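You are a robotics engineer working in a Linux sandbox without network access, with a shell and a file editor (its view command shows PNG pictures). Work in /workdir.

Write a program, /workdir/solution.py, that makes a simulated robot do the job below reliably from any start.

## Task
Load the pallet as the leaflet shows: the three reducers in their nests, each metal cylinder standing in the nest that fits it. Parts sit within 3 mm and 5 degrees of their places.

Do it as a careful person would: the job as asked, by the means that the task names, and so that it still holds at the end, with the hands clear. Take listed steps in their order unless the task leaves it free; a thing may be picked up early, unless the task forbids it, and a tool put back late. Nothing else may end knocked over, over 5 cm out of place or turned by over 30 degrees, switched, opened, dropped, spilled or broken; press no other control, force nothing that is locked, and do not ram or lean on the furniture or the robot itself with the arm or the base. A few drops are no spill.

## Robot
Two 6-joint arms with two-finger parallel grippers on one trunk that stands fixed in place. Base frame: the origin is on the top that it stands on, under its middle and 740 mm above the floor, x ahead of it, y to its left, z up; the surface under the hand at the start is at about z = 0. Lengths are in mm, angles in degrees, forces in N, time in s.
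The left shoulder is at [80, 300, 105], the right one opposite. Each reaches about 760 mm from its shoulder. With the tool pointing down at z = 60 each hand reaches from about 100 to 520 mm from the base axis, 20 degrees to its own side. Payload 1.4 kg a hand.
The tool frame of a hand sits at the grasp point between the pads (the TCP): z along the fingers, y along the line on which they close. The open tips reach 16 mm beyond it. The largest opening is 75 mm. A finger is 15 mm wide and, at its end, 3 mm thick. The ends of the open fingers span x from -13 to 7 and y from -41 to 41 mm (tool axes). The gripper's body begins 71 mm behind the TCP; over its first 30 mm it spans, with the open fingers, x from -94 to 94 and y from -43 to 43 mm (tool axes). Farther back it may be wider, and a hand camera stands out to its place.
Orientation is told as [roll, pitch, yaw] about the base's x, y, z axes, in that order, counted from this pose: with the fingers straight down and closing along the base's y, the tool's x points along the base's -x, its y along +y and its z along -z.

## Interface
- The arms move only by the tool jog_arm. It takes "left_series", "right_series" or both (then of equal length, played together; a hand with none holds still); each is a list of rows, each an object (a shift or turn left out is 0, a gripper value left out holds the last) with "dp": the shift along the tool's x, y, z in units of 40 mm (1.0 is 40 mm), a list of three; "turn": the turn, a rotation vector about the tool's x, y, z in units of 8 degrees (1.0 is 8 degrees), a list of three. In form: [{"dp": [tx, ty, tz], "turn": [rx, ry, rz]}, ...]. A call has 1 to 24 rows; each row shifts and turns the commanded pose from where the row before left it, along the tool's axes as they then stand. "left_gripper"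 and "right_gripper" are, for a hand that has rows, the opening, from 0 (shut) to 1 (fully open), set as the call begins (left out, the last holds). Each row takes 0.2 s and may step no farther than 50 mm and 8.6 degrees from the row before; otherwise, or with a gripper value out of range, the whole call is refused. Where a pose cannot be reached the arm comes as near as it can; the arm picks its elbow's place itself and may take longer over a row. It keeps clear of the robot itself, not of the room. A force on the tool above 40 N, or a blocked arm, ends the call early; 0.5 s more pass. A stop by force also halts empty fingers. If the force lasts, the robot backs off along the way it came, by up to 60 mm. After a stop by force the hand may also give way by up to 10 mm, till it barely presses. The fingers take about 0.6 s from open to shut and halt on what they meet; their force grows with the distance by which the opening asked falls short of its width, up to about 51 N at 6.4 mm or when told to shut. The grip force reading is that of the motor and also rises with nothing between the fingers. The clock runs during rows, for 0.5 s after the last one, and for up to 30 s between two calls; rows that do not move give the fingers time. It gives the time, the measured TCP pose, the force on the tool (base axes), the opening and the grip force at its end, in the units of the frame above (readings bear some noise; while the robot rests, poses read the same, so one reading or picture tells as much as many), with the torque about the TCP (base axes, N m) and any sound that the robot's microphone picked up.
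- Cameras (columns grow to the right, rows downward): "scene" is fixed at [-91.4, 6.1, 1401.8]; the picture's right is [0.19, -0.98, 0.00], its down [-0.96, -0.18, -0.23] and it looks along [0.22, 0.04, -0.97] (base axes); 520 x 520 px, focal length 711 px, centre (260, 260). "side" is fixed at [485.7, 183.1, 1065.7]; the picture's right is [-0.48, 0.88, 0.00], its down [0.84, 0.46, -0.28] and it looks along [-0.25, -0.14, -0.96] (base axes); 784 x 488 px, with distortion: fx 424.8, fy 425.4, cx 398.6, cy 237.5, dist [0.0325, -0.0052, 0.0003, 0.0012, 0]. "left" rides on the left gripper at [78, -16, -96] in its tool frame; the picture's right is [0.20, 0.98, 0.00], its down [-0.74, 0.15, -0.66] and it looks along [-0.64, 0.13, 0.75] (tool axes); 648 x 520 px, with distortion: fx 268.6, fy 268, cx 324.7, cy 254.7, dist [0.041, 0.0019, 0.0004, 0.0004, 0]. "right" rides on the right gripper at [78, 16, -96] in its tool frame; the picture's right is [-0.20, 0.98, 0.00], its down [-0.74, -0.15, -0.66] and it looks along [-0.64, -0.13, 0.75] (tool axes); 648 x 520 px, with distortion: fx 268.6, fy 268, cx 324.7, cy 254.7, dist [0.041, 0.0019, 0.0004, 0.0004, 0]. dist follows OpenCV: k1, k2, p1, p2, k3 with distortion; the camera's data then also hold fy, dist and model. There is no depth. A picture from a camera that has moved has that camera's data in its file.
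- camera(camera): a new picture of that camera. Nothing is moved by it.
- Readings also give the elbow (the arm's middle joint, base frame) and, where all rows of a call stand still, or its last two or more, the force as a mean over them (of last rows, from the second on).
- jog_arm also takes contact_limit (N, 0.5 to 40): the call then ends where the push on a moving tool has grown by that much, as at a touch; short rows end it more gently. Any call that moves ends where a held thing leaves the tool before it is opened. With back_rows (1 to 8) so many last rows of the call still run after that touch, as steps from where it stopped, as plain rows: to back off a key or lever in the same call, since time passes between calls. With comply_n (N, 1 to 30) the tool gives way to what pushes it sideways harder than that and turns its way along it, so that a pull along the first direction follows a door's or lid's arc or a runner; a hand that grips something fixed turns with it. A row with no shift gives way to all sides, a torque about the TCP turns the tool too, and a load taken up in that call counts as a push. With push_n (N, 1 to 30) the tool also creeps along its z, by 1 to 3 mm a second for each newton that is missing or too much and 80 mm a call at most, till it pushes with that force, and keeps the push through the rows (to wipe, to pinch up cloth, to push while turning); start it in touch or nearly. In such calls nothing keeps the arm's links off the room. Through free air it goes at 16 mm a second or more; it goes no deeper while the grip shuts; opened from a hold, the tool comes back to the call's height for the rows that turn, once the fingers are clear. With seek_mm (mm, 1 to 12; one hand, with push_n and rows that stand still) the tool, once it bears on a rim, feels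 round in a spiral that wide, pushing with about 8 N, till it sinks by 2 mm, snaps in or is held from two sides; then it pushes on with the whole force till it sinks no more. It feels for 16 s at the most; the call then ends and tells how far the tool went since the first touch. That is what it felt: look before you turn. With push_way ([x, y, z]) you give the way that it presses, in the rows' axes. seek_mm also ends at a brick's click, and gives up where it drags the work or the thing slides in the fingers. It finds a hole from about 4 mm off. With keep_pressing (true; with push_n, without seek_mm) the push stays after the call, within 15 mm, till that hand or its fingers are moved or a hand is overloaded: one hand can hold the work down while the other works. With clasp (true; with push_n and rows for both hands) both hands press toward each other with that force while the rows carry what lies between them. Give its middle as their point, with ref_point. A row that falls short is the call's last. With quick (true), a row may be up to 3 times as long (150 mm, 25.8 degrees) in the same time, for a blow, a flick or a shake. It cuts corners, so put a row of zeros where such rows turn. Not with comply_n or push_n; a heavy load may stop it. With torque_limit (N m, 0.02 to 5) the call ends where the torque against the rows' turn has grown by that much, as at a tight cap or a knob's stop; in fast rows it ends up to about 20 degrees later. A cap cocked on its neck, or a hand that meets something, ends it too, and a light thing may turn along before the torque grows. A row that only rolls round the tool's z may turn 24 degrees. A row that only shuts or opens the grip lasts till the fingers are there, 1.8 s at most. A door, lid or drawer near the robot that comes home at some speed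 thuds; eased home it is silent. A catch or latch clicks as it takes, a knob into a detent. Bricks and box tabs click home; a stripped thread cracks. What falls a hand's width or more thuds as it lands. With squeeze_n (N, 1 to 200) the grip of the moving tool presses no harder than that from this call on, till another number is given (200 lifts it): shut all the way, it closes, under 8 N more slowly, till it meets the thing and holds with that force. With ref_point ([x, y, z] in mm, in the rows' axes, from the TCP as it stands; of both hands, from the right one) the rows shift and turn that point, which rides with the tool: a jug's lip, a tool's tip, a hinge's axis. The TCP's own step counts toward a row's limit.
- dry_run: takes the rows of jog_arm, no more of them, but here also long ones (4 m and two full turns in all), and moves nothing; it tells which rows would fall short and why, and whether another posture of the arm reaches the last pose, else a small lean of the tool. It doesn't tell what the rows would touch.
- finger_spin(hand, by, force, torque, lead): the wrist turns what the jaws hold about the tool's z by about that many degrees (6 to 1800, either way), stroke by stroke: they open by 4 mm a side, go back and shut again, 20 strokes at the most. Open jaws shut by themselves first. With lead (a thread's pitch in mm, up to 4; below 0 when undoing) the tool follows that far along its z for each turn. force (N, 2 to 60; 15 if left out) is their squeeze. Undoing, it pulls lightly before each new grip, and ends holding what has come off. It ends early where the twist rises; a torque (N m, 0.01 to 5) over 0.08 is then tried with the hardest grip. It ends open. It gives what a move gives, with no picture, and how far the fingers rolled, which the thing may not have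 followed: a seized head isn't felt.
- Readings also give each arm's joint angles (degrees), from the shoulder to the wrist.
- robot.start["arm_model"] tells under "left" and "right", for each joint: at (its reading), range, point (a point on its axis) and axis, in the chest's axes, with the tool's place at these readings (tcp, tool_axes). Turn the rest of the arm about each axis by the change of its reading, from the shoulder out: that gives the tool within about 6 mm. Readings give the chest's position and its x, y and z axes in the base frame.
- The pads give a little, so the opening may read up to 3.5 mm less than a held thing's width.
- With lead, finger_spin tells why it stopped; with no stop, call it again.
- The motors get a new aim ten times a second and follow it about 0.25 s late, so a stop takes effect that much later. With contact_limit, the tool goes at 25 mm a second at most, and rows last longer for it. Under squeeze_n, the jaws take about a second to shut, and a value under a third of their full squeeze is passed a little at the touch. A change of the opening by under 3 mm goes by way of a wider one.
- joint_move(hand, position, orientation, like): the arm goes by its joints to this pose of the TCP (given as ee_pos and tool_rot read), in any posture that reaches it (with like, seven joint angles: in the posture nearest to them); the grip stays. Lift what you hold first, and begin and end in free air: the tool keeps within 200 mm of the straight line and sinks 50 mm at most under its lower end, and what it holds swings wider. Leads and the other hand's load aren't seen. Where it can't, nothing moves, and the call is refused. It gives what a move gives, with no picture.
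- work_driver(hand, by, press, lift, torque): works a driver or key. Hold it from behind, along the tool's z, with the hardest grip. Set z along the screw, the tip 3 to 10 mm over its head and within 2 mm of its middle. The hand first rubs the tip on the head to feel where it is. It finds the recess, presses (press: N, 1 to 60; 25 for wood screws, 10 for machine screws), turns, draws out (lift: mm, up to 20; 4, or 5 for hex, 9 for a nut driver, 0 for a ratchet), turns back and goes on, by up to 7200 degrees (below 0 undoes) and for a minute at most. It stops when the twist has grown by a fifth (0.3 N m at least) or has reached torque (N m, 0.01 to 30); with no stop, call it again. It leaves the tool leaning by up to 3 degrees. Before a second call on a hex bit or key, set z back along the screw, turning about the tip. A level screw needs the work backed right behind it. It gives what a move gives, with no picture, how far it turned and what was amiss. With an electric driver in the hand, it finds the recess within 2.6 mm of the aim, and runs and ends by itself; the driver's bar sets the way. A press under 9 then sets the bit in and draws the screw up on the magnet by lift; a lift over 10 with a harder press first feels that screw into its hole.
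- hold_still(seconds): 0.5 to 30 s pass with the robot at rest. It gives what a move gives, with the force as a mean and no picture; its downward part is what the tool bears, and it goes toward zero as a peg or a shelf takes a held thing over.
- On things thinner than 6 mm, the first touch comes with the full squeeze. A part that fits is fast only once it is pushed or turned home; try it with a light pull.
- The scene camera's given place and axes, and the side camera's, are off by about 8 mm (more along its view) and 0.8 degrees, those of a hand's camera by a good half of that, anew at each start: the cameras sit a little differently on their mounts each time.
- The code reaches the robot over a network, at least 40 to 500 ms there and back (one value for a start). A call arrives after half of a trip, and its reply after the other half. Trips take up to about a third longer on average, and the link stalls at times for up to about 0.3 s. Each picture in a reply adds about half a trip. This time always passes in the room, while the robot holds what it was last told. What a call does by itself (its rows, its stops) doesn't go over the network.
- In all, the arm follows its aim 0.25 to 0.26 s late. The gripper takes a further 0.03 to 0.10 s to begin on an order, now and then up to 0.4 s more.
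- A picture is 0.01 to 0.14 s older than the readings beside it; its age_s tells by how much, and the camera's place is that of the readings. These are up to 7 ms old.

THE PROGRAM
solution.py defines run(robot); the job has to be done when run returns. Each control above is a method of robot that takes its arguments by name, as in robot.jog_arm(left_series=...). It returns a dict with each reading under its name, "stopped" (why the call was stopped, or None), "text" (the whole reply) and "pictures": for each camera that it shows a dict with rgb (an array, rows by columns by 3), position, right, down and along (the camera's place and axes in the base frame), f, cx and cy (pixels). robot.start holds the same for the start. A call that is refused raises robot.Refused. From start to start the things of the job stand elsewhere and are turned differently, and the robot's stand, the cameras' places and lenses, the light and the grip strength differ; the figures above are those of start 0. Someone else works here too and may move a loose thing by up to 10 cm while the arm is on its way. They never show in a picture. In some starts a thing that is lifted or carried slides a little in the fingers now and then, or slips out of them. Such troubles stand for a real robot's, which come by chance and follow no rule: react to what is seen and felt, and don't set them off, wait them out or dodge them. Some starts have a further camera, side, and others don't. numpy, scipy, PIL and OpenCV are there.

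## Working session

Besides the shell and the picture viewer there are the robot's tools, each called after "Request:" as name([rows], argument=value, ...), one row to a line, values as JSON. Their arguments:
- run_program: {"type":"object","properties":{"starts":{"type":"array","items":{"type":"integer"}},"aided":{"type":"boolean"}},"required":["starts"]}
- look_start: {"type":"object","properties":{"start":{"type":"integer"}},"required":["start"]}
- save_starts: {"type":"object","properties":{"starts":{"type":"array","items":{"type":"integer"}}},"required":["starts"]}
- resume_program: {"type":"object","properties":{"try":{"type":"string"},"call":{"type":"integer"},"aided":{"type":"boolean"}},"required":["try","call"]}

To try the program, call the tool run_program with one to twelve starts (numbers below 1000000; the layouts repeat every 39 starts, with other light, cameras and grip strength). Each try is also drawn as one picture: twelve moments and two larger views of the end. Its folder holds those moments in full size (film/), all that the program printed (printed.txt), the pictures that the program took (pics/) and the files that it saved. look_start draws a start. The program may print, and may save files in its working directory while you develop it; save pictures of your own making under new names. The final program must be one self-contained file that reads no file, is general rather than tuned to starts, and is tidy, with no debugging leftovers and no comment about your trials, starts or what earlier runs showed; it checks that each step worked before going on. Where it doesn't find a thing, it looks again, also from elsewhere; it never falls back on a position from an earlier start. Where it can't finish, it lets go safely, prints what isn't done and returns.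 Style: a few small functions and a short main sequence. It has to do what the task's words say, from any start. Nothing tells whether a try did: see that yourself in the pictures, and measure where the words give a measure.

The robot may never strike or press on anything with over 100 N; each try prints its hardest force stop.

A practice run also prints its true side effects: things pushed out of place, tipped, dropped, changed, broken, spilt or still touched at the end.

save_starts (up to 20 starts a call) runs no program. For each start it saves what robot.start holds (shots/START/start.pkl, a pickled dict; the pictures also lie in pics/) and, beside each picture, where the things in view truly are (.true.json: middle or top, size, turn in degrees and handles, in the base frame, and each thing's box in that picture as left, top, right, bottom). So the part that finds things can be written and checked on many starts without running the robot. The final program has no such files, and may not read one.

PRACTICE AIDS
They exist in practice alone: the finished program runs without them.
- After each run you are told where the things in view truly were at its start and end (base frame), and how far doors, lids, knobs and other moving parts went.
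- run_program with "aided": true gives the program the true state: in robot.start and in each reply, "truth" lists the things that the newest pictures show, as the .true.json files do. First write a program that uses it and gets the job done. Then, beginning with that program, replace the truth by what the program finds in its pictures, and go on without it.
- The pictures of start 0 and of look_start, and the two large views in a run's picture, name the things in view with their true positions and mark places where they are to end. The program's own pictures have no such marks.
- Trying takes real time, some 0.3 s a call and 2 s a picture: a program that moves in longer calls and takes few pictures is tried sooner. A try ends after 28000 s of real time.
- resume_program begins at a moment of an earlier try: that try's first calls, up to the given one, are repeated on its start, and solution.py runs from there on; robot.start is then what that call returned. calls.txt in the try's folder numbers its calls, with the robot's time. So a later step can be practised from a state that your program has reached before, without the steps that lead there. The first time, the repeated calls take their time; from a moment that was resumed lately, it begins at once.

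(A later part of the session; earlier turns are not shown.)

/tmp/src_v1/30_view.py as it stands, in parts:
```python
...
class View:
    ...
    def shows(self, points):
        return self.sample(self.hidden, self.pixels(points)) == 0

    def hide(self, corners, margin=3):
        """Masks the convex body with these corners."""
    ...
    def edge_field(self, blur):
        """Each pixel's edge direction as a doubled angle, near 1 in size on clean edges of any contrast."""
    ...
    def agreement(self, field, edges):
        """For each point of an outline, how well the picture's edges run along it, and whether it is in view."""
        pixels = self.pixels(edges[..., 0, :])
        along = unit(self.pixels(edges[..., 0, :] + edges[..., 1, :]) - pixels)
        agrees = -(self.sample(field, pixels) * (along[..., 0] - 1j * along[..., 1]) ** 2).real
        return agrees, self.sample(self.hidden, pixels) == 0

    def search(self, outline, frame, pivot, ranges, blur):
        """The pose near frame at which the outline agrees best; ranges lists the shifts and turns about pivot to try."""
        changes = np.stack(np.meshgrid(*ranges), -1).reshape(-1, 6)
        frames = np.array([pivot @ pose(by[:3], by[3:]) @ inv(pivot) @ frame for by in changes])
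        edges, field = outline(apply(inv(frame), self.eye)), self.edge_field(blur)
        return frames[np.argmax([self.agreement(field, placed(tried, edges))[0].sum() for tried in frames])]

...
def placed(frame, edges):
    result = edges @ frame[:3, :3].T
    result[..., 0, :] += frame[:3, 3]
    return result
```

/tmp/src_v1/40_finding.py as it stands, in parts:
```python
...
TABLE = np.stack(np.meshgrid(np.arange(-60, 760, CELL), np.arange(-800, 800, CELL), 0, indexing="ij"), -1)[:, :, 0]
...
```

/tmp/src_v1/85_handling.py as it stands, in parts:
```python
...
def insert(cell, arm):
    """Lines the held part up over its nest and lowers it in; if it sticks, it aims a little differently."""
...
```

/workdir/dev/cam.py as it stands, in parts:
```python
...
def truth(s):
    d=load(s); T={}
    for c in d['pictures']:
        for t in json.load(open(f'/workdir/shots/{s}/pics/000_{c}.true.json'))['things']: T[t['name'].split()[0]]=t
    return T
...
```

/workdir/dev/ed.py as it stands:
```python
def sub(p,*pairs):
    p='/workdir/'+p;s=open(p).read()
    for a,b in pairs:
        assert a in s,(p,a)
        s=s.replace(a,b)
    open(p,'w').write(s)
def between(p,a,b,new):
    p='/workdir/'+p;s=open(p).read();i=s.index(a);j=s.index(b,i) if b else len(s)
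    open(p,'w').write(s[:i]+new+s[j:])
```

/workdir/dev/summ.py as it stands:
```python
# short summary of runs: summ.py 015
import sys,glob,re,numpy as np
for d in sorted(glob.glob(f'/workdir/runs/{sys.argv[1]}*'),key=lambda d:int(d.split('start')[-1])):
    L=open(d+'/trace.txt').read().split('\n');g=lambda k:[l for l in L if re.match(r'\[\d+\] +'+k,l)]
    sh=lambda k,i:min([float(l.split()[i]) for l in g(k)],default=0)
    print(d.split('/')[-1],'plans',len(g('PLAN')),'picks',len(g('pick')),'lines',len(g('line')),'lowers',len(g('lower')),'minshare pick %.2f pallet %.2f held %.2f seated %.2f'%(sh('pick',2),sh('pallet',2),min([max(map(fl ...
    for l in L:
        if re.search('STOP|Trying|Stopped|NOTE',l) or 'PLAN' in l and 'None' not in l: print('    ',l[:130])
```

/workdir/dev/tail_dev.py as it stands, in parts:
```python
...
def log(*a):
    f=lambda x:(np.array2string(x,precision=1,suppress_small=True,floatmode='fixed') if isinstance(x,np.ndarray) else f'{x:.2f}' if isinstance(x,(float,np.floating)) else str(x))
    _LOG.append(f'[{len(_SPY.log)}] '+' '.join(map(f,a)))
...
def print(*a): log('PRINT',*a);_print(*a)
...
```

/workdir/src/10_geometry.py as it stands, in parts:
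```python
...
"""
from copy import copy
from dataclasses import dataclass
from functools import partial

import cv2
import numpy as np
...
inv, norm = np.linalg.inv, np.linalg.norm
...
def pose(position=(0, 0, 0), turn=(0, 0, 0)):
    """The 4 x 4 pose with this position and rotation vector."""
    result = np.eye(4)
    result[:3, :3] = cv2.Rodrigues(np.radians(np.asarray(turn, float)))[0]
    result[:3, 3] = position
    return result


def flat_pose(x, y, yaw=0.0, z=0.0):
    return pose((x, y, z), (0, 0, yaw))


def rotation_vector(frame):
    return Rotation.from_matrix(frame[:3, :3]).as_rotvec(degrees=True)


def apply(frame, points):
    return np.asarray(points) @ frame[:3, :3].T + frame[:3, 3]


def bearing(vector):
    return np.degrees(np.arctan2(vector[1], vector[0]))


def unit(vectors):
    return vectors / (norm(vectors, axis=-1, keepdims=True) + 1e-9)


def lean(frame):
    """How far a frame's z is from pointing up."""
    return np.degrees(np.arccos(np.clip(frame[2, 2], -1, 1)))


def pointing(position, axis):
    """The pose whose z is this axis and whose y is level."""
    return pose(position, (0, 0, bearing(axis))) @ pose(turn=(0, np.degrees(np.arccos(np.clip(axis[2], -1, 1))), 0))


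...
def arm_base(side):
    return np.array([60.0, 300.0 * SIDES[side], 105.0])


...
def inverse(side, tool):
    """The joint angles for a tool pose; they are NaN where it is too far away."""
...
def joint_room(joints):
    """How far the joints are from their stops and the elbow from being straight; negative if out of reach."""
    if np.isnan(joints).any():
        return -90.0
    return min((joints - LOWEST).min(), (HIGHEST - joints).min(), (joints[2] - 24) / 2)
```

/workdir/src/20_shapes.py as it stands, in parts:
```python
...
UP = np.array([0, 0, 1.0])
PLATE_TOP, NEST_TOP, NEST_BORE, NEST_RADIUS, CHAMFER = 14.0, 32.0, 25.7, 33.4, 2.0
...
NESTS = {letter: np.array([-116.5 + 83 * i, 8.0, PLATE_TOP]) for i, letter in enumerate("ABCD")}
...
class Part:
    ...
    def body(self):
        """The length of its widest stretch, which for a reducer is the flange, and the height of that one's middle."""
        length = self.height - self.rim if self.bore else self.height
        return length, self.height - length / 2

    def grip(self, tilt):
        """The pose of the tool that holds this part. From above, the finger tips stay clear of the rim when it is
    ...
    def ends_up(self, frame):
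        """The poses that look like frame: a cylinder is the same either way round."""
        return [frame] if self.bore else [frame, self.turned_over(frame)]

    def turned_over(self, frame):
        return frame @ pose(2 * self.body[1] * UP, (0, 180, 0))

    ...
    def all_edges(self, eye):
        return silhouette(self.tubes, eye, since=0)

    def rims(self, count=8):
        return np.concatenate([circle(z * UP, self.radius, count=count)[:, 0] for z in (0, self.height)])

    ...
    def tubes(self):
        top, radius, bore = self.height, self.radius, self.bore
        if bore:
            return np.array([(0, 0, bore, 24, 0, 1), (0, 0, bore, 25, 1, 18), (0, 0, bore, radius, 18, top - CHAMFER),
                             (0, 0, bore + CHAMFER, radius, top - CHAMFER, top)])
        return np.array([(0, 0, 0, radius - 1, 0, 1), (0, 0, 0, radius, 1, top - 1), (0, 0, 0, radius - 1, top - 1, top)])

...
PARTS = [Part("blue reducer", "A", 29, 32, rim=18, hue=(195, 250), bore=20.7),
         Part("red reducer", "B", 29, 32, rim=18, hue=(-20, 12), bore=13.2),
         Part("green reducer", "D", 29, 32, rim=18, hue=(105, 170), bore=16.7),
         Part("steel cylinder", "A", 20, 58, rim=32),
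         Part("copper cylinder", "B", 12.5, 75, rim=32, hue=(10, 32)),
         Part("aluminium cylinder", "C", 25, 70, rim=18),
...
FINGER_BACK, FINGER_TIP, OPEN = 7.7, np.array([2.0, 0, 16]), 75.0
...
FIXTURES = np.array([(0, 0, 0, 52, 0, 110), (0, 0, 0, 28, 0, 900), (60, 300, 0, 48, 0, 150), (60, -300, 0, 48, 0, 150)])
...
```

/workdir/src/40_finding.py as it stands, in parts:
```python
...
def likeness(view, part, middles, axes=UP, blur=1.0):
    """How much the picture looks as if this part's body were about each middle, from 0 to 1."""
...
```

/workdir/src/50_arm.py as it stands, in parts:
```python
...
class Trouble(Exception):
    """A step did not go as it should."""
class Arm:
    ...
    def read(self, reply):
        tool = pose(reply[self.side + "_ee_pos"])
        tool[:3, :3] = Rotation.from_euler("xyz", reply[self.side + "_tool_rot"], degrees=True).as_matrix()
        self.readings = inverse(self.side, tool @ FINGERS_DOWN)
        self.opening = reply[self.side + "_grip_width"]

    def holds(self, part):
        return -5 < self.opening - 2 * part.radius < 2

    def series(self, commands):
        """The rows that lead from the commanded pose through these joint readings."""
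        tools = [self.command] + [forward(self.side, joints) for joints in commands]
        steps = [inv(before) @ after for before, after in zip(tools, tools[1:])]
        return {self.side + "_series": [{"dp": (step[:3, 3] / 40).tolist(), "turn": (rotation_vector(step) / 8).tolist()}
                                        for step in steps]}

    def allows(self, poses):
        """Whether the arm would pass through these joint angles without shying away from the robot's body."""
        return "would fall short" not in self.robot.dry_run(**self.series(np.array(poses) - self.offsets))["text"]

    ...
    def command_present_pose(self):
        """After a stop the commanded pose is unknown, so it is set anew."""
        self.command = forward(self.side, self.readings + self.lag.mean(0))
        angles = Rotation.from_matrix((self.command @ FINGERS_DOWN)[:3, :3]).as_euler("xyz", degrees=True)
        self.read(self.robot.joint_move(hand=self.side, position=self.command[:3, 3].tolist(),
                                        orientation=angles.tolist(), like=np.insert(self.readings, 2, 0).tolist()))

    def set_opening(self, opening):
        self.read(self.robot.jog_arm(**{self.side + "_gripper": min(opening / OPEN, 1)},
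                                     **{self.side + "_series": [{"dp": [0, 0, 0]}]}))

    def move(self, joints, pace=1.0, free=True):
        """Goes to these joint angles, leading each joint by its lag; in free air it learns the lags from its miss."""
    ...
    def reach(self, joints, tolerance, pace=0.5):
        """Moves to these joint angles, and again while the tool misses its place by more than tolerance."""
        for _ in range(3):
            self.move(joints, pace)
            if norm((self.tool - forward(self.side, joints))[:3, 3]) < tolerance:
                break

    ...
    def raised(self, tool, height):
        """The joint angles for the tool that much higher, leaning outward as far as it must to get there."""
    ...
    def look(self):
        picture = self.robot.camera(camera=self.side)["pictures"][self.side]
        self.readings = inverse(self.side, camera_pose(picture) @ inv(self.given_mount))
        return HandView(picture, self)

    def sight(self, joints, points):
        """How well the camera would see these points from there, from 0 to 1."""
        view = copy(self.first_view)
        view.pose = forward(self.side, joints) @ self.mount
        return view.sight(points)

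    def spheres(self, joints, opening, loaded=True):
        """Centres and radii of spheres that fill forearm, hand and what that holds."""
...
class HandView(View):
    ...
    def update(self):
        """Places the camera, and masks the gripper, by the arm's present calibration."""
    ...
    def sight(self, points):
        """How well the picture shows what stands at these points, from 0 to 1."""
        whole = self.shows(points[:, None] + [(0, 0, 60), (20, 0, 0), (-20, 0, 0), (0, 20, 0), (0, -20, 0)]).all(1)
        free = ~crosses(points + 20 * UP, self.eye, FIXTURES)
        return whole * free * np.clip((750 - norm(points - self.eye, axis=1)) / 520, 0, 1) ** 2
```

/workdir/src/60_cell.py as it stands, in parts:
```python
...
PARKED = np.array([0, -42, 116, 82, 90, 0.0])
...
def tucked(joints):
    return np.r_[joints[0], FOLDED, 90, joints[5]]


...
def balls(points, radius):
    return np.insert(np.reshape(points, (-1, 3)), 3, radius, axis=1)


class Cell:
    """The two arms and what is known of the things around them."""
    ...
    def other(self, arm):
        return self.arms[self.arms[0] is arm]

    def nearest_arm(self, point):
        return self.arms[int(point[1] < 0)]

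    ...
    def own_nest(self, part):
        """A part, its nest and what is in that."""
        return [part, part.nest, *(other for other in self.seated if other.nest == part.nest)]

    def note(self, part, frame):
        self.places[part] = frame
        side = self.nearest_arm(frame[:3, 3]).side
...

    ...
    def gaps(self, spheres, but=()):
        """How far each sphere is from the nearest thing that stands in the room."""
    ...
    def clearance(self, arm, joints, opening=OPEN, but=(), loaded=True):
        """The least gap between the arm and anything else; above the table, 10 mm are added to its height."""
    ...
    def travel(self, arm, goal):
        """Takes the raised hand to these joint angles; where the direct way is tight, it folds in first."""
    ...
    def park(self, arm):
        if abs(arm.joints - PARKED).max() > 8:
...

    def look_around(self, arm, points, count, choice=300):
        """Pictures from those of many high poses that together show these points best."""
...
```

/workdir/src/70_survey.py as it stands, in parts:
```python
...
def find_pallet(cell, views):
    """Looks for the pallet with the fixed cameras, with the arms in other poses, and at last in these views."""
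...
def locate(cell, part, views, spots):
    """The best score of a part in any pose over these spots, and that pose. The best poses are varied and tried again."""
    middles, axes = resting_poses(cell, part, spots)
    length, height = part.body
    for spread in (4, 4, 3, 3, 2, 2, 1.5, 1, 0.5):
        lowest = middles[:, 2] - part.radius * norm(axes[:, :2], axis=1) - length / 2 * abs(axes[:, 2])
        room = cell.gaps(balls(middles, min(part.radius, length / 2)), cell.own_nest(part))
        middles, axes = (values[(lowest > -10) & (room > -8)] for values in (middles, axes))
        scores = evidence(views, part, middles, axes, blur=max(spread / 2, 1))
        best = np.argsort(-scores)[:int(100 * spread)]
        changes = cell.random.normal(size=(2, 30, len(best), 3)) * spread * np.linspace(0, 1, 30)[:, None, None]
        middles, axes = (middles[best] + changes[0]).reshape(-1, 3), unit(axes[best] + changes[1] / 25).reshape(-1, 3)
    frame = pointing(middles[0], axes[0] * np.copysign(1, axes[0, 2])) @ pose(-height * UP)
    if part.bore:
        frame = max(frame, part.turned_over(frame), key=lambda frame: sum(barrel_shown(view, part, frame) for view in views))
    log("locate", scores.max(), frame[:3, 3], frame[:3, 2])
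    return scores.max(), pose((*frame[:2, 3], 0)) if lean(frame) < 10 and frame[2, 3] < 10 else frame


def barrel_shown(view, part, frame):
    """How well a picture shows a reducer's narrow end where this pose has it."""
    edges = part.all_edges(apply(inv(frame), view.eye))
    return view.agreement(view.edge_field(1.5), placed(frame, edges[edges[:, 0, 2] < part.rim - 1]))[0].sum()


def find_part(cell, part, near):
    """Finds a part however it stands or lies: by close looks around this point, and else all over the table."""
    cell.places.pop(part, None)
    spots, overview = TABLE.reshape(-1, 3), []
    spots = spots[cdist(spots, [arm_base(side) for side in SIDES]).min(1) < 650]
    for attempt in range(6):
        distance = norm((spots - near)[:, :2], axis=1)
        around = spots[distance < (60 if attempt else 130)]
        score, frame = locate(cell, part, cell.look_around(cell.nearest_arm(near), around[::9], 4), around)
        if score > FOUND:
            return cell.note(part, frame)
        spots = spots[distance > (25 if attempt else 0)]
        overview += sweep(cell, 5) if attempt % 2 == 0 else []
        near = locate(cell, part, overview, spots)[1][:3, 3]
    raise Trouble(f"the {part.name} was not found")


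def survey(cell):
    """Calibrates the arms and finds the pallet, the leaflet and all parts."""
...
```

```bash
cd /workdir && python3 dev/summ.py 014; python3 dev/summ.py 015 | cut -c1-170 | grep -v "not found"; cat dev/t_set.py | head -30; python3 - <<'E'
import sys;sys.path.insert(0,'dev')
from ed import *
between('src/70_survey.py','    if part.bore:\n        frame = max(frame','    log("locate"','''    if part.bore:
        frame = max(frame, part.turned_over(frame), key=lambda tried: barrel_score(views, part, tried) + tried[2, 2] / 5)
''')
between('src/70_survey.py','def barrel_shown','def find_part','''def barrel_score(views, part, frame):
    """How well the pictures show a reducer's narrow end where this pose has it, from 0 to 1."""
    scores = [0]
    for view in views:
        edges = part.all_edges(apply(inv(frame), view.eye))
        agrees, seen = view.agreement(view.edge_field(1.5), placed(frame, edges[edges[:, 0, 2] < part.rim - 1]))
        scores += list(agrees[seen])
    return np.mean(scores)


''')
E
cd dev && OMP_NUM_THREADS=1 python3 t_loc.py
```

```text
015_start6 plans 4 picks 12 lines 15 lowers 10 minshare pick 0.70 pallet 0.86 held 0.80 seated 0.93
     [170] STOP 307.30 stopped in row 7 (left hand): the held thing left the tool; the commanded pose is now the measured one
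     [171] PRINT Trying again: the left arm was stopped: stopped in row 7 (left hand): the held thing left the tool; the commanded pose
015_start7 plans 6 picks 17 lines 18 lowers 24 minshare pick 0.05 pallet 0.81 held 0.75 seated 0.88
     [84] PRINT Trying again: the red reducer is no longer where it was seen.
     [242] STOP 400.40 stopped in row 1 (right hand): the held thing left the tool; the commanded pose is now the measured one
     [243] PRINT Trying again: the right arm was stopped: stopped in row 1 (right hand): the held thing left the tool; the commanded po
     [719] PRINT Stopped: the copper cylinder could not be loaded.
015_start8 plans 8 picks 28 lines 28 lowers 17 minshare pick 0.55 pallet 0.79 held 0.74 seated 0.77
     [209] PRINT Trying again: the fingers did not get around the copper cylinder.
015_start9 plans 7 picks 21 lines 33 lowers 34 minshare pick 0.61 pallet 0.83 held 0.72 seated 0.84
015_start10 plans 3 picks 11 lines 7 lowers 4 minshare pick 0.75 pallet 0.85 held 0.67 seated 0.92
     [147] STOP 221.10 stopped in row 4 (left hand): the held thing left the tool; the commanded pose is now the measured one
     [148] PRINT Trying again: the left arm was stopped: stopped in row 4 (left hand): the held thing left the tool; the commanded pose
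     [600] PRINT Stopped: the green reducer could not be loaded.
015_start11 plans 7 picks 24 lines 24 lowers 17 minshare pick 0.74 pallet 0.81 held 0.71 seated 0.89
from replay import *
import sys
BY={p.name:p for p in PARTS}
def unpack(d):
    if isinstance(d,str): return BY.get(d,d)
    if isinstance(d,list): return [unpack(x) for x in d]
    if not isinstance(d,dict): return d
    v=View.__new__(View);v.__dict__.update(d);v.image=v.image.astype(np.float32);return v
def items(d):
    for name,i,a in pickle.load(open(f'/tmp/set_{d}.pkl','rb')): yield name,i,unpack(a)
def crop(v,im,p,h=160,sc=2):
    x,y=(sc*v.pixels(p)).astype(int);x=np.clip(x,h,im.shape[1]-h);y=np.clip(y,h,im.shape[0]-h);return im[y-h:y+h,x-h:x+h]
015_start7 [np.float64(0.74), np.float64(0.69), np.float64(0.58), np.float64(0.54)] 0.5243175814945321 [ 373.28 -434.33   10.01] [ 0.88 -0.47  0.07] 85.97430908670641 2.5547096729278564
  all 0.4507521384796068 [ 369.59 -432.54   13.95] [ 0.87 -0.49  0.04] 23.473477602005005
015_start10 [np.float64(0.6), np.float64(0.6), np.float64(0.6), np.float64(0.53)] 0.8263044746540195 [220.13 -68.93  37.61] [-0.27 -0.14  0.95] 17.929209466313992 5.868982791900635
  all 0.7765846867547738 [220.17 -68.95  36.66] [-0.23 -0.14  0.96] 25.96328353881836Traceback (most recent call last):
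  File "/workdir/dev/summ.py", line 6, in <module>
    print(d.split('/')[-1],'plans',len(g('PLAN')),'picks',len(g('pick')),'lines',len(g('line')),'lowers',len(g('lower')),'minshare pick %.2f pallet %.2f held %.2f seated %.2f'%(sh('pick',2),sh('pallet',2),min([max(map(float,l.split()[2:4])) for l in g('held')],default=0),sh('seated',4)))
                                                                                                                                                                                                                                                                                ~~^^^^^^^^^^^^
  File "/workdir/dev/summ.py", line 5, in <lambda>
    sh=lambda k,i:min([float(l.split()[i]) for l in g(k)],default=0)
                       ~~~~~^^^^^^^^^^^^^^
ValueError: could not convert string to float: '[-0.1'
```

```bash
cd /workdir && cat > src/80_planning.py <<'E'
# ---------------------------------------------------------------- choosing arm and grip

TILTS, SIDE_TILTS = (-3, 4, 11, 18, 25, 32, 39), (45, 52, 60, 75, 90, 105, 120, 138)
CARRY_HEIGHT, LOOK_DISTANCE = 115.0, 115.0
RELAY_COST, DETOUR_COST = 4.0, 40.0


@dataclass
class Stance:
    """How an arm holds a part in some place."""
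    cost: float
    arm: Arm
    part: Part
    frame: np.ndarray    # the part's pose
    grip: np.ndarray     # the tool's pose in that

    @property
    def tool(self):
        return self.frame @ self.grip

    def backed(self, distance):
        """The joint angles with the tool drawn back along its fingers."""
        return self.arm.raised(self.tool @ pose((0, 0, -distance)), 0)

    def lifted(self):
        """The joint angles with the part above all others."""
        return self.arm.raised(self.tool, CARRY_HEIGHT - apply(self.frame, self.part.rims())[:, 2].min())


def cramped(spots):
    """Which spots are so near the robot's body that the arms may refuse to go there."""
    return cdist(spots[:, :2], FIXTURES[:, :2]).min(1) < 190


def strain(joints):
    return abs(joints[5]) / 70 + abs(joints[4] - 90) / 40 + 15 / max(joint_room(joints), 1)


def best_stance(cell, arm, part, frame, grip):
    """The way to turn the hand about a part that keeps it clearest of the joints' stops and of other things."""
    in_nest = norm((frame - cell.seat(part))[:3, 3]) < 6
    but = cell.own_nest(part) if in_nest else [part]
    stances = [Stance(0, arm, part, end @ flat_pose(0, 0, spin), grip)
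               for end in part.ends_up(frame) for spin in range(0, 360, 10)]
    options = [(inverse(arm.side, stance.tool), stance) for stance in stances if stance.tool[2, 2] < -0.3]
    best = Stance(np.inf, arm, part, frame, grip)
    for joints, stance in sorted((option for option in options if arm.room(option[0]) > 4), key=lambda option: strain(option[0])):
        if strain(joints) > best.cost:
            break
        above = inverse(arm.side, pose((part.rim + 12 if in_nest else 20) * UP) @ stance.tool)
        way = [stance.backed(LOOK_DISTANCE), stance.lifted(), stance.backed(45), above, joints]
        if min(map(arm.room, way)) < 3:
            continue
        gap = min(cell.clearance(arm, step, part.opening, but, loaded=False) for step in way)
        stance.cost = max(strain(joints), strain(above)) + 50 / gap if gap > 1 else np.inf
        if stance.cost < best.cost and (not cramped(frame[None, :3, 3]) or arm.allows([tucked(way[0])] + way)):
            best = stance
    return best


def grips_at(cell, part, frame, arms, tilts=TILTS):
    """The stances in which these arms can take hold of a part in this pose, the best first."""
    stances = []
    for arm, tilt in product(arms, tilts):
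        stances.append(best_stance(cell, arm, part, frame, part.grip(tilt)))
        stances[-1].cost += min(abs(tilt - 18) / 8, 4)
    return sorted((stance for stance in stances if stance.cost < np.inf), key=lambda stance: stance.cost)


def best_transfer(cell, stances, goal):
    """Which of these stances takes the part to goal at the least cost: that cost, the stance and the goal."""
    best = np.inf, None, goal
    for stance in stances:
        if stance.cost < best[0]:
            cost = stance.cost + best_stance(cell, stance.arm, stance.part, goal, stance.grip).cost
            best = (cost, stance, goal) if cost < best[0] else best
    return best


def open_spots(cell, part, arms, distance, count):
    """Free spots of the table, some way apart, that are roomy and about this far from the arms' feet."""
    spots = TABLE[30:115:4, 60:-60:4].reshape(-1, 3)
    room = cell.gaps(balls(spots + 5 * UP, part.radius), [part])
    stretch = abs(cdist(spots[:, :2], [arm_base(arm.side)[:2] for arm in arms]) - distance).max(1)
    costs, chosen = stretch / 60 + 100 / np.maximum(room, 1) + 100 * cramped(spots), []
    while len(chosen) < count and costs.min() < 15:
        chosen.append(spots[costs.argmin()])
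        costs[norm(spots - chosen[-1], axis=1) < 35] = np.inf
    return chosen


def resting_places(cell, part, arm):
    """Poses on the table for a part that this arm holds: standing, or else lying so that it can be stood up next."""
    places = [pose(spot) for distance in (320, 420) for spot in open_spots(cell, part, [arm], distance, 3)]
    for spot in open_spots(cell, part, [arm], 240, 4):
        outward = unit((spot - arm_base(arm.side)) * (1, 1, 0))
        places.append(pointing(spot + part.radius * UP, outward) @ pose(-part.body[1] * UP))
    return places


def plan(cell, part):
    """The stance for picking a part up, and where to set it down on the way, if no arm does well in one go."""
    start, seat = cell.places[part], cell.seat(part)
    cost, stance, _ = best_transfer(cell, grips_at(cell, part, start, cell.arms), seat)
    if cost < 3 * RELAY_COST:
        return stance, None
    options = [(cost, stance, None)]
    first = grips_at(cell, part, start, cell.arms, TILTS + SIDE_TILTS * bool(lean(start) > 10))
    last = grips_at(cell, part, seat, cell.arms)
    if first and last:
        giver, taker = first[0].arm, last[0].arm
        between = [pose(spot) for spot in open_spots(cell, part, [giver, taker], 300, 8)]
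        for place in between + resting_places(cell, part, giver):
            cost, stance, _ = best_transfer(cell, first, place)
            if cost < min(option[0] for option in options):
                onward = best_transfer(cell, grips_at(cell, part, place, [taker]), seat)[0]
                options.append((cost + RELAY_COST + min(onward, DETOUR_COST + lean(place)), stance, place))
    cost, stance, place = min(options, key=lambda option: option[0])
    if cost == np.inf:
        raise Trouble(f"no arm can take the {part.name} to its nest")
    return stance, place


E
cat > src/85_handling.py <<'E'
# ---------------------------------------------------------------- picking up

def spot_part(view, part, frame):
    """The pose of a part in a picture from some way off."""
    shifts = np.stack(np.meshgrid(*[np.arange(-24, 25, 2.0)] * 2, 0), -1).reshape(-1, 3)
    scores = likeness(view, part, apply(frame, part.body[1] * UP) + shifts, frame[:3, 2]) - norm(shifts, axis=1) / 200
    log("spot", scores.max(), shifts[scores.argmax()])
    if scores.max() < 0.2:
        raise Trouble(f"the {part.name} is no longer where it was seen")
    return pose(shifts[scores.argmax()]) @ frame


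def track(view, part, frame, in_front, turn):
    """The pose of a part that is within a few millimetres, and about so many degrees, of frame."""
    pivot, shifts = frame @ pose(part.height / 2 * UP), np.arange(-4, 5, 2)
    frame = view.search(part.all_edges, frame, pivot, [shifts, shifts, shifts / 2, 0, 0, 0], blur=1)
    fit = view.fit(part.outline, frame, (5, 5, 3, turn, turn, 0.01), pivot, (4, 3, 2, 2), in_front=in_front)
    log("pick", fit.share, fit.frame[:3, 3], lean(fit.frame))
    if fit.share < 0.3:
        raise Trouble(f"the {part.name} is no longer where it was seen")
    return fit.frame


def look_from(cell, stance):
    """A picture of a stance's place from some way off, with the fingers open."""
    cell.park(cell.other(stance.arm))
    stance.arm.set_opening(stance.part.opening)
    cell.travel(stance.arm, stance.backed(LOOK_DISTANCE))
    return stance.arm.look()


def approach(cell, stance):
    """Steers the open fingers around a part by sight."""
    arm, part, standing = stance.arm, stance.part, lean(stance.frame) < 1
    view = look_from(cell, stance)
    stance.frame = spot_part(view, part, stance.frame)
    for step in range(8):
        in_front = cell.tubes(but=cell.own_nest(part))
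        stance.frame = track(view, part, stance.frame, in_front, 0.01 if standing or step > 1 else 4)
        distance = norm(stance.tool[:3, 3] - view.tool[:3, 3])
        log("    miss", (inv(view.tool) @ stance.tool)[:3, 3])
        if distance < 1.5 + 0.5 * step:
            return
        if step == 0:
            arm.reach(stance.backed(45), tolerance=6)
        else:
            if distance > 30:
                arm.reach(stance.backed(20), tolerance=4)
            arm.reach(stance.backed(0), tolerance=1.5)
        view = arm.look()
    raise Trouble(f"the fingers did not get around the {part.name}")


def take(cell, stance):
    """Closes the fingers on a part and lifts it."""
    arm, part = stance.arm, stance.part
    arm.set_opening(0)
    log("grip", arm.opening, 2 * part.radius)
    if not arm.holds(part):
        raise Trouble(f"the fingers did not close on the {part.name}")
    arm.part, arm.held, arm.empty_lag = part, inv(stance.grip), arm.lag.copy()
    del cell.places[part]
    arm.move(arm.raised(stance.tool, 55), pace=0.5)
    arm.reach(stance.lifted(), tolerance=8, pace=1)


# ---------------------------------------------------------------- putting down

def look_with_load(arm):
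    """A picture that measures anew how the part sits in the fingers, and then has that part masked."""
    view, part = arm.look(), arm.part
    bare = copy(view)
    bare.hidden = view.border
    frame = view.tool @ arm.held
    pivot = pose(view.tool[:3, 3] - frame[:3, 3]) @ frame
    if (pivot[:3, 1] * view.tool[:3, 1]).sum() < 0:
        raise AssertionError
    slides = [np.arange(-9, 10, 1.5), 0, np.arange(-18, 7, 1.5), 0, np.arange(-12, 13, 3), 0]
    stayed, slid = (bare.fit(part.outline, start, (3, 1, 3, 0.4, 1.5, 0.01), pivot, (5, 3, 2, 2))
                    for start in (frame, bare.search(part.outline, frame, pivot, slides, blur=1)))
    fit = slid if slid.share > stayed.share + 0.1 else stayed
    log("held", stayed.share, slid.share, (inv(frame) @ fit.frame)[:3, 3], rotation_vector(inv(frame) @ fit.frame))
    if fit.share > 0.3:
        arm.held = inv(view.tool) @ fit.frame
    view.hide(apply(view.tool @ arm.held, part.rims(16)))
    return view


def carry(cell, arm, places):
    """Takes the held part to above the first of these poses that will do; gives the pose that it is to have there."""
    for place in places:
        stance = best_stance(cell, arm, arm.part, place, inv(arm.held))
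        if stance.cost < np.inf:
            cell.travel(arm, stance.lifted())
            return stance.frame
    raise Trouble(f"the {arm.part.name} cannot be set down as it is held")


def lower(arm, goal, beyond):
    """Lowers the held part to the level of goal, never aiming far below where it is; gives the height that is left."""
    start = arm.tool

    def height(tool):
        return (tool @ arm.held - goal)[2, 3]

    for step in range(6):
        aim = max(height(arm.tool) - 15 - 2 * step, -beyond)
        arm.move(inverse(arm.side, pose((aim - height(start)) * UP) @ start), pace=0.15, free=False)
        log("   lower", aim, (inv(goal) @ arm.tool @ arm.held)[:3, 3])
        if aim == -beyond:
            break
    return height(arm.tool)


def let_go(cell, arm, place):
    """Opens the fingers and draws them back a little."""
    arm.set_opening(arm.part.opening)
    cell.note(arm.release(), place)
    arm.move(arm.raised(arm.tool @ pose((0, 0, -45)), 0), pace=0.6)


def back_off(arm):
    """Raises the hand till its fingers, and what they hold, are above all parts."""
    rise = CARRY_HEIGHT - arm.spheres(arm.joints, arm.opening)[:, 2].min()
    if rise > 0:
        arm.move(arm.raised(arm.tool, rise), pace=0.7)


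def set_down(cell, arm, places):
    """Puts the held part on the table in one of these poses."""
    frame = carry(cell, arm, places)
    for height in (45, 16):
        look_with_load(arm)
        arm.reach(arm.raised(frame @ inv(arm.held), height), tolerance=3)
    lower(arm, frame, beyond=14)
    arm.move(arm.joints, free=False)
    let_go(cell, arm, frame)
    back_off(arm)


def track_pallet(view, pallet, nest, load):
    """Fits the pallet with this load in a close picture of one nest."""
    outline, pivot, shifts = partial(pallet_outline, load=load), pallet @ pose(nest), np.arange(-12, 13, 2)
    frame = view.search(outline, pallet, pivot, [shifts, shifts, shifts[4:9:2], 0, 0, 0], blur=1)
    fit = view.fit(outline, frame, (4, 4, 3, 0.5, 0.5, 1), pivot, (5, 3, 2, 2))
    log("pallet", fit.share, fit.count, (inv(pallet) @ fit.frame @ pose(nest))[:3, 3] - nest, rotation_vector(inv(pallet) @ fit.frame))
    return fit


def line_up(cell, arm, pallet, aim):
    """Brings the held part by sight to just over aim, its pose on the pallet; gives the pallet's pose as last seen."""
    part = arm.part
    for step in range(12):
        view = look_with_load(arm)
        fit = track_pallet(view, pallet, NESTS[part.nest], cell.seated)
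        if fit.share > 0.5 and fit.count > 40:
            pallet = fit.frame
        elif step > 0 or view.shows(apply(pallet @ aim, part.rims())).all():
            raise Trouble("the pallet is no longer where it was seen")
        now = inv(pallet @ aim) @ view.tool @ arm.held
        miss, height = norm(now[:2, 3]), now[2, 3] - part.rim
        log("   line", now[:3, 3], lean(now), arm.opening)
        if height < 9 and miss < 1 + 0.15 * step and lean(now) < 3:
            return pallet
        far = height > 40 or miss > 12 or lean(now) > 6
        tool = pallet @ aim @ inv(arm.held)
        if lean(now) < 2.5 and not far:
            tool = pose((pallet @ aim - view.tool @ arm.held)[:3, 3]) @ view.tool
        arm.reach(arm.raised(tool, part.rim + (20 if far else 5)), tolerance=3 if far else 1)
    raise Trouble(f"the {part.name} could not be lined up")


def insert(cell, arm):
    """Lines the held part up over its nest and lowers it in; if it sticks, it aims a little differently."""
    part, pallet = arm.part, cell.pallet
    seat = inv(pallet) @ carry(cell, arm, [cell.seat(part)])
    for ahead in (-0.9, -0.9, 0.6, -2.4, -0.9):
        pallet = line_up(cell, arm, pallet, seat @ pose((ahead, 0, 0)))
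        over = arm.joints
        if lower(arm, pallet @ seat, beyond=4) < 5:
            let_go(cell, arm, cell.seat(part))
            return pallet
        arm.move(over, pace=0.3, free=False)
    raise Trouble(f"the {part.name} does not go into its nest")


def is_seated(cell, view, pallet, part):
    """Whether a close picture shows this part down in its nest."""
    load, nest = {part, *cell.seated}, NESTS[part.nest]
    pallet = track_pallet(view, pallet, nest, load).frame
    seat = pallet @ pose(nest)
    fit = view.fit(partial(seated_outline, part=part, load=load), pallet, (0.7, 0.7, 4, 0.7, 0.7, 0.01), seat, (4, 3, 2, 2))
    miss = inv(seat) @ fit.frame @ pose(nest)
    log("seated", part.name, fit.share, fit.count, miss[:3, 3])
    return fit.share > 0.45 and norm(miss[:3, 3] - UP) < 3


E
cat > src/90_main.py <<'E'
# ---------------------------------------------------------------- the job

def advance(cell, part):
    """Takes a part to its nest, or to a better place on its way there."""
    stance, stop = plan(cell, part)
    arm = stance.arm
    log("PLAN", part.name, arm.side, stance.cost, np.degrees(np.arctan2(stance.grip[0, 2], -stance.grip[2, 2])), stop if stop is None else np.r_[stop[:3, 3], lean(stop)])
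    approach(cell, stance)
    take(cell, stance)
    if stop is not None:
        return set_down(cell, arm, [stop] + resting_places(cell, part, arm))
    pallet = insert(cell, arm)
    if not is_seated(cell, arm.look(), pallet, part):
        raise Trouble(f"the {part.name} is not seen down in its nest")
    cell.seated.append(part)
    back_off(arm)


def free_hands(cell):
    """Leaves both hands empty, open and raised; what they still hold is put on the table."""
    for arm in cell.arms:
        if arm.part and arm.holds(arm.part):
            back_off(arm)
            set_down(cell, arm, resting_places(cell, arm.part, arm))
        elif arm.part:
            cell.note(arm.part, arm.tool @ arm.held)
            arm.release()
        if 3 < arm.opening < OPEN - 5:
            arm.set_opening(arm.opening + 12)
        back_off(arm)
        arm.set_opening(OPEN)


def relocate_pallet(cell):
    """Looks whether the pallet is still in its place, and else where it is now."""
    for _ in range(3):
        nests = apply(cell.pallet, list(NESTS.values()))
        views = cell.look_around(cell.nearest_arm(cell.pallet[:3, 3]), nests, 2)
        fit = max((track_pallet(view, cell.pallet, PLATE_TOP * UP, cell.seated) for view in views), key=lambda fit: fit.count)
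        if fit.share > 0.7 and fit.count > 150:
            cell.pallet = flat_pose(*fit.frame[:2, 3], bearing(fit.frame[:, 0]))
            return cell.places.update({part: cell.seat(part) for part in cell.seated})
        find_pallet(cell, views)
    raise Trouble("the pallet was not found")


def review(cell, part):
    """Takes a new look at a part's nest, from a second side if need be, and tells whether the part sits in it."""
    for stance in grips_at(cell, part, cell.seat(part), cell.arms, TILTS[1::2])[:2]:
        if is_seated(cell, look_from(cell, stance), cell.pallet, part):
            return True
    return False


def take_stock(cell, part):
    """After a trouble: frees the hands and looks where the pallet and this part are now."""
    free_hands(cell)
    relocate_pallet(cell)
    near = cell.places[part][:3, 3]
    if part not in cell.seated and norm((near - cell.seat(part)[:3, 3])[:2]) < 30 and review(cell, part):
        cell.note(part, cell.seat(part))
        cell.seated.append(part)
    if part not in cell.seated:
        find_part(cell, part, near)


def load(cell, part, troubled=False):
    """Gets one part into its nest, with as many tries as are reasonable."""
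    for _ in range(12):
        try:
            if troubled:
                take_stock(cell, part)
            troubled = False
            if part in cell.seated:
                return
            advance(cell, part)
        except Trouble as trouble:
            print(f"Looking again: {trouble}.")
            troubled = True
    raise Trouble(f"the {part.name} could not be loaded")


def inspect(cell):
    """Looks at all parts once more, and loads those again that are not down in their nests."""
    for part in sorted(PARTS, key=lambda part: part.nest):
        if not review(cell, part):
            cell.seated.remove(part)
            load(cell, part, troubled=True)


def withdraw(cell):
    """Leaves the hands empty and parked."""
    for _ in range(3):
        with suppress(Trouble):
            free_hands(cell)
            return [cell.park(arm) for arm in cell.arms]


def run(robot):
    cell = Cell(robot)
    try:
        survey(cell)
        for part in PARTS:
            load(cell, part)
        inspect(cell)
    except Trouble as trouble:
        print(f"Stopped: {trouble}.")
    withdraw(cell)
    missing = [part.name for part in PARTS if part not in cell.seated]
    print("Not done: " + ", ".join(missing) if missing else "The pallet is loaded.")
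E
python3 - <<'E'
import sys;sys.path.insert(0,'/workdir/dev')
from ed import *
sub('src/85_handling.py',('''    if (pivot[:3, 1] * view.tool[:3, 1]).sum() < 0:
        raise AssertionError
''',''))
sub('src/10_geometry.py',('from copy import copy\n','from contextlib import suppress\nfrom copy import copy\n'),('from functools import partial\n','from functools import partial\nfrom itertools import product\n'))
sub('src/50_arm.py',('''    def series(self''','''    def release(self):
        """Forgets the held part, and gives it."""
        part, self.part, self.lag = self.part, None, self.empty_lag
        return part

    def series(self'''),
('''        self.read(self.robot.joint_move(hand=self.side, position=self.command[:3, 3].tolist(),
                                        orientation=angles.tolist(), like=np.insert(self.readings, 2, 0).tolist()))
''','''        with suppress(self.robot.Refused):
            self.read(self.robot.joint_move(hand=self.side, position=self.command[:3, 3].tolist(),
                                            orientation=angles.tolist(), like=np.insert(self.readings, 2, 0).tolist()))
'''))
sub('src/70_survey.py',('''    cell.places.pop(part, None)
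    spots, overview''','''    spots, overview'''),
('''        room = cell.gaps(balls(middles, min(part.radius, length / 2)), cell.own_nest(part))''','''        room = cell.gaps(balls(middles, min(part.radius, length / 2)), cell.own_nest(part))'''))
E
cat > dev/t_plan.py <<'E'
from sol import *
from cam import load,truth
import sys,time
class R:
    def dry_run(s,**k): return {'text':''}
def world(s):
    r=R();r.start=load(s);cell=Cell(r);tr=truth(s)
    for a in cell.arms:a.readings=PARKED
    t=tr['loading'];cell.pallet=flat_pose(*t['centre'][:2],t['yaw']);t=tr['leaflet'];cell.leaflet=flat_pose(*t['centre'][:2],t['yaw']+90)@pose((-96.5,0,0))
    for p in PARTS:cell.note(p,pose([*tr[p.name.split()[0]]['centre'][:2],0.]))
    return cell
def chain(cell,p,n=4):
    out=''
    for k in range(n):
        try:st,spot=plan(cell,p)
        except Trouble as e:return out+' FAIL'
        a=st.arm;e=best_stance(cell,a,p,cell.seat(p) if spot is None else spot,st.grip)
        tilt=np.degrees(np.arctan2(st.grip[0,2],-st.grip[2,2]))
        out+=f' {a.side[0]}{tilt:.0f}:{st.cost:.0f}/{e.cost:.0f}'+('L' if spot is not None and lean(spot)>1 else '')
        if spot is None:return out
        cell.note(p,e.frame)
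    return out+' LOOP'
if __name__=='__main__':
  for s in range(int(sys.argv[1]),39,2):
    cell=world(s);t0=time.time();out=f'{s:2d}'
    for p in PARTS:
        out+=' |'+chain(cell,p)
        cell.note(p,cell.seat(p));cell.seated.append(p)
    print(out,f'{time.time()-t0:.0f}s',flush=True)
E
cd dev; export OMP_NUM_THREADS=1; (python3 t_plan.py 0 > /tmp/p0.txt 2>&1 &  python3 t_plan.py 1 > /tmp/p1.txt 2>&1; wait); sort -n /tmp/p0.txt /tmp/p1.txt
```

```text
 0 | l18:2/4 | l18:2/4 | l18:2/3 | l39:7/4 | l18:2/2 | r18:5/2 | r18:2/2 12s
 1 | l25:4/4 | l18:2/3 | l25:3/3 | r18:2/2 | r18:2/2 | r18:2/2 | r18:2/2 11s
 2 | l18:2/4 | l18:2/3 | l18:2/3 | l18:4/3 | l18:2/2 | l18:3/2 | r25:4/4 13s
 3 | l18:3/4 | l18:2/4 | l18:3/3 | l18:3/3 | l18:1/2 | l18:2/3 | l18:2/3 14s
 4 | l18:2/4 | l18:2/4 | l18:2/3 | r18:2/2 | r18:2/2 | r18:3/3 | l39:5/4 10s
 5 | l18:3/4 | l18:2/3 | l18:2/3 | r18:4/3 | r18:2/2 | r18:1/3 | r18:1/4 11s
 6 | l18:2/4 | l18:2/4 | l18:2/3 | l18:3/3 | l39:8/3 | r18:2/2 | r18:2/2 10s
 7 | l18:2/4 | l18:2/3 | l11:4/3 | r18:1/3 | r18:1/2 | r18:2/2 | r18:4/3 10s
 8 | l18:2/4 | l18:2/3 | l18:3/3 | l18:2/3 | r25:5/3 | r18:2/2 | r18:2/3 13s
 9 | r18:2/3 | l18:2/4 | l18:2/4 | r18:2/3 | r18:2/2 | r18:2/2 | r18:2/3 14s
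10 | l18:2/4 | l18:2/3 | l18:2/3 | r32:6/3 | l18:2/2 | r18:1/2 | l18:2/2 12s
11 | l18:3/4 | l18:2/3 | l18:2/3 | l18:3/3 | r18:3/2 | l18:2/2 | r18:2/2 16s
12 | l11:5/3 | l18:2/3 | r18:3/4 | r18:3/2 | r18:1/2 | r18:2/3 | r18:1/3 14s
13 | l18:2/3 | l18:2/3 | l18:2/3 | l25:4/2 | r18:4/2 | r18:2/2 | r18:2/3 14s
14 | l18:3/4 | l18:2/3 | l18:2/3 | l18:2/3 | r18:2/2 | r18:1/2 | r18:2/2 11s
15 | l18:2/4 | l18:2/3 | l18:3/4 | r18:2/3 | r18:2/2 | r18:2/3 | r18:1/3 12s
16 | l18:2/4 | l18:2/3 | l18:2/3 | r25:5/3 | r18:1/2 | l18:2/2 | r18:2/2 10s
17 | l18:2/4 | l18:2/3 | l4:6/4 | l25:3/3 | r18:3/1 l18:1/2 | r18:2/2 | r18:2/3 29s
18 | l18:2/3 | l18:2/3 | l18:3/3 | l18:3/2 | r18:4/3 | l18:2/2 | r18:1/3 12s
19 | l18:2/3 | l18:2/3 | l39:9/5 | r18:3/2 | r25:4/3 | l18:2/4 | r18:2/1 l18:2/3 65s
20 | l18:2/4 | l18:2/3 | l18:2/3 | l18:2/3 | r18:2/2 | l18:2/2 | r4:5/3 12s
21 | l18:2/4 | l18:2/4 | l18:2/3 | l32:4/4 | r39:5/3 | r18:4/2 | r18:2/2 12s
22 | l18:2/3 | l18:2/4 | l18:2/4 | l18:2/2 | r25:3/3 | r18:2/1 l18:2/3 | r18:2/2 l18:2/4 57s
23 | l18:2/3 | l18:2/3 | l18:2/3 | r18:2/3 | r18:2/2 | r18:2/2 | r18:2/3 11s
24 | l18:2/3 | l18:2/3 | l18:2/4 | l18:2/3 | r39:4/3 | l18:3/3 | l25:3/3 13s
25 | l18:2/3 | l18:3/3 | l18:3/4 | l18:2/2 | l18:2/2 | l18:2/3 | r18:2/5 13s
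26 | l18:2/3 | l18:2/4 | r18:3/4 | r18:2/3 | r18:2/2 | r18:1/3 | r18:2/3 12s
27 | l18:3/4 | l18:2/3 | l32:4/3 | r18:2/3 | r18:1/3 | r18:1/4 | r32:3/5 9s
28 | l18:2/3 | l18:2/4 | l18:2/4 | r18:2/3 | l32:4/2 | l18:4/3 | l18:3/3 13s
29 | l18:2/4 | l18:2/4 | l18:2/3 | l18:2/3 | l18:2/3 | l18:2/3 | l18:2/3 13s
30 | l18:2/3 | l18:2/3 | l4:6/3 | r18:2/3 | r18:1/2 | l18:2/2 | r18:2/2 10s
31 | l18:2/4 | l18:2/4 | l4:5/4 | l18:2/3 | l18:3/2 | l18:2/3 | l18:2/3 16s
32 | l18:2/4 | l18:2/3 | l18:2/3 | r32:4/3 | r18:1/2 | r18:2/2 | r18:2/3 10s
33 | l18:2/4 | l18:2/3 | l18:2/3 | l25:6/4 | l18:2/2 | r25:4/3 | r18:2/4 16s
34 | l18:2/3 | l18:2/3 | l18:2/3 | r32:4/3 | r18:2/2 | r18:3/2 | r25:3/5 11s
35 | l18:2/3 | l18:3/3 | l18:2/3 | r32:5/5 | r18:2/2 | r18:2/2 | l18:2/2 12s
36 | r18:3/4 | l18:2/3 | l18:2/3 | r18:2/3 | r18:1/2 | r18:2/3 | l18:2/3 14s
37 | l18:2/3 | l18:2/3 | l18:2/4 | l18:2/2 | r18:1/2 | r18:3/2 | r18:2/3 12s
38 | l18:2/3 | l18:2/3 | l11:4/5 | l18:2/2 | r18:2/2 | r39:5/5 | l11:3/5 14s
```

```bash
cd /workdir/dev && cat > t_lying.py <<'E'
from t_plan import *
for s in range(int(sys.argv[1]),39,int(sys.argv[2])):
    cell=world(s);t0=time.time();rng=np.random.default_rng(s);k=rng.choice([1,3,4,4,4,5,6,6]);p=PARTS[k]
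    for q in PARTS[:k]:cell.note(q,cell.seat(q));cell.seated.append(q)
    home=cell.places[p][:3,3] if s%3 else cell.seat(p)[:3,3]*(1,1,0)
    for _ in range(1000):
        mid=home+np.r_[rng.normal(size=2)*(30 if s%3 else 70),p.radius];h=rng.uniform(0,6.3);ax=np.array([np.cos(h),np.sin(h),0])
        f=pointing(mid,ax)@pose(-p.body[1]*UP)
        if cell.gaps(balls(apply(f,np.linspace(0,p.height,5)[:,None]*UP),p.radius),[p]).min()>-2:break
    cell.note(p,f);a=cell.nearest_arm(mid);d=(mid-arm_base(a.side))[:2]
    print(f'{s:2d} {p.name[:6]} r={norm(d):.0f} head={(np.degrees(h)-bearing(d))%180:.0f} gap={cell.gaps(balls(apply(f,np.linspace(0,p.height,5)[:,None]*UP),p.radius),[p]).min():.0f}',chain(cell,p),f'{time.time()-t0:.0f}s',flush=True)
E
export OMP_NUM_THREADS=1; (timeout 560 python3 t_lying.py 0 2 > /tmp/p0.txt 2>&1 &  timeout 560 python3 t_lying.py 1 2 > /tmp/p1.txt 2>&1; wait); sort -n /tmp/p0.txt /tmp/p1.txt
```

```text
 0 brass  r=182 head=91 gap=5  l90:9/4L l138:9/7 r18:2/2 19s
 1 copper r=389 head=175 gap=39  r120:8/4L r120:8/4L r120:8/4L r120:8/4L LOOP 14s
 2 brass  r=156 head=168 gap=61  l52:11/2 l18:2/3 19s
 3 brass  r=239 head=168 gap=91  l90:8/4L r138:11/7 l18:2/3 34s
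 4 alumin r=207 head=163 gap=4  l138:12/7 r18:2/3 18s
 5 alumin r=258 head=94 gap=166  r39:9/4 29s
 6 copper r=473 head=96 gap=31  l120:9/4L l90:8/4L l90:8/4L l90:8/4L LOOP 18s
 7 brass  r=144 head=115 gap=69  r60:10/4 l18:2/2 15s
 8 alumin r=466 head=35 gap=16  l138:12/8 r18:2/2 14s
 9 copper r=252 head=68 gap=3  r52:10/2 r18:1/2 24s
10 brass  r=329 head=82 gap=68  l52:11/2 l18:2/2 25s
11 steel  r=370 head=156 gap=12  r105:9/8L r90:7/3L r90:7/3L r90:7/3L LOOP 16s
12 copper r=422 head=22 gap=-1  l52:11/2 l18:2/2 13s
13 brass  r=228 head=94 gap=70  r90:9/6L r90:8/4L r90:8/4L r90:8/4L LOOP 17s
14 steel  r=412 head=93 gap=15  r60:14/4 l18:2/3 17s
15 brass  r=228 head=142 gap=12  r52:12/2 l18:1/3 14s
16 copper r=308 head=114 gap=80  r52:11/3 r18:1/2 17s
17 alumin r=484 head=97 gap=26  l120:7/3L l105:6/2L l105:6/2L l105:6/2L LOOP 16s
18 brass  r=117 head=72 gap=13  l60:9/3 l18:2/3 25s
19 copper r=453 head=176 gap=18  FAIL 2s
20 brass  r=202 head=106 gap=15  r52:12/3 l18:2/2 21s
21 copper r=356 head=72 gap=41  l60:11/3 l18:1/3 25s
22 brass  r=382 head=28 gap=44  r138:10/7 l18:2/4 18s
23 red re r=289 head=18 gap=177  l105:7/2L l105:6/2L l105:6/2L l105:6/2L LOOP 14s
24 copper r=203 head=35 gap=68  l52:12/2 l18:1/2 28s
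25 copper r=317 head=22 gap=24  r52:11/3 l18:1/2 11s
26 brass  r=315 head=104 gap=36  r138:28/7 r18:2/3 32s
27 red re r=358 head=101 gap=40  l105:7/2L l105:6/2L l105:6/2L l105:6/2L LOOP 14s
28 alumin r=257 head=89 gap=14  l60:12/2 l18:1/3 20s
29 brass  r=379 head=60 gap=112  r52:11/3 l18:2/3 25s
30 red re r=314 head=117 gap=53  r120:8/38L r105:7/3L r105:7/3L r105:7/3L LOOP 20s
31 copper r=446 head=133 gap=39  r105:9/4L r90:8/4L r90:8/4L r90:8/4L LOOP 17s
32 brass  r=442 head=100 gap=69  r52:11/3 r18:1/3 22s
33 brass  r=353 head=25 gap=13  l90:9/4L l90:8/4L l90:8/4L l90:8/4L LOOP 11s
34 red re r=392 head=49 gap=57  FAIL 3s
35 red re r=227 head=135 gap=90  l52:10/5 l18:2/3 33s
36 copper r=165 head=144 gap=19  l105:9/4L l90:8/4L l90:8/4L l90:8/4L LOOP 18s
37 steel  r=425 head=36 gap=50  l52:10/2 l18:2/2 20s
38 steel  r=397 head=51 gap=19  l60:14/6 l18:1/2 20s
```

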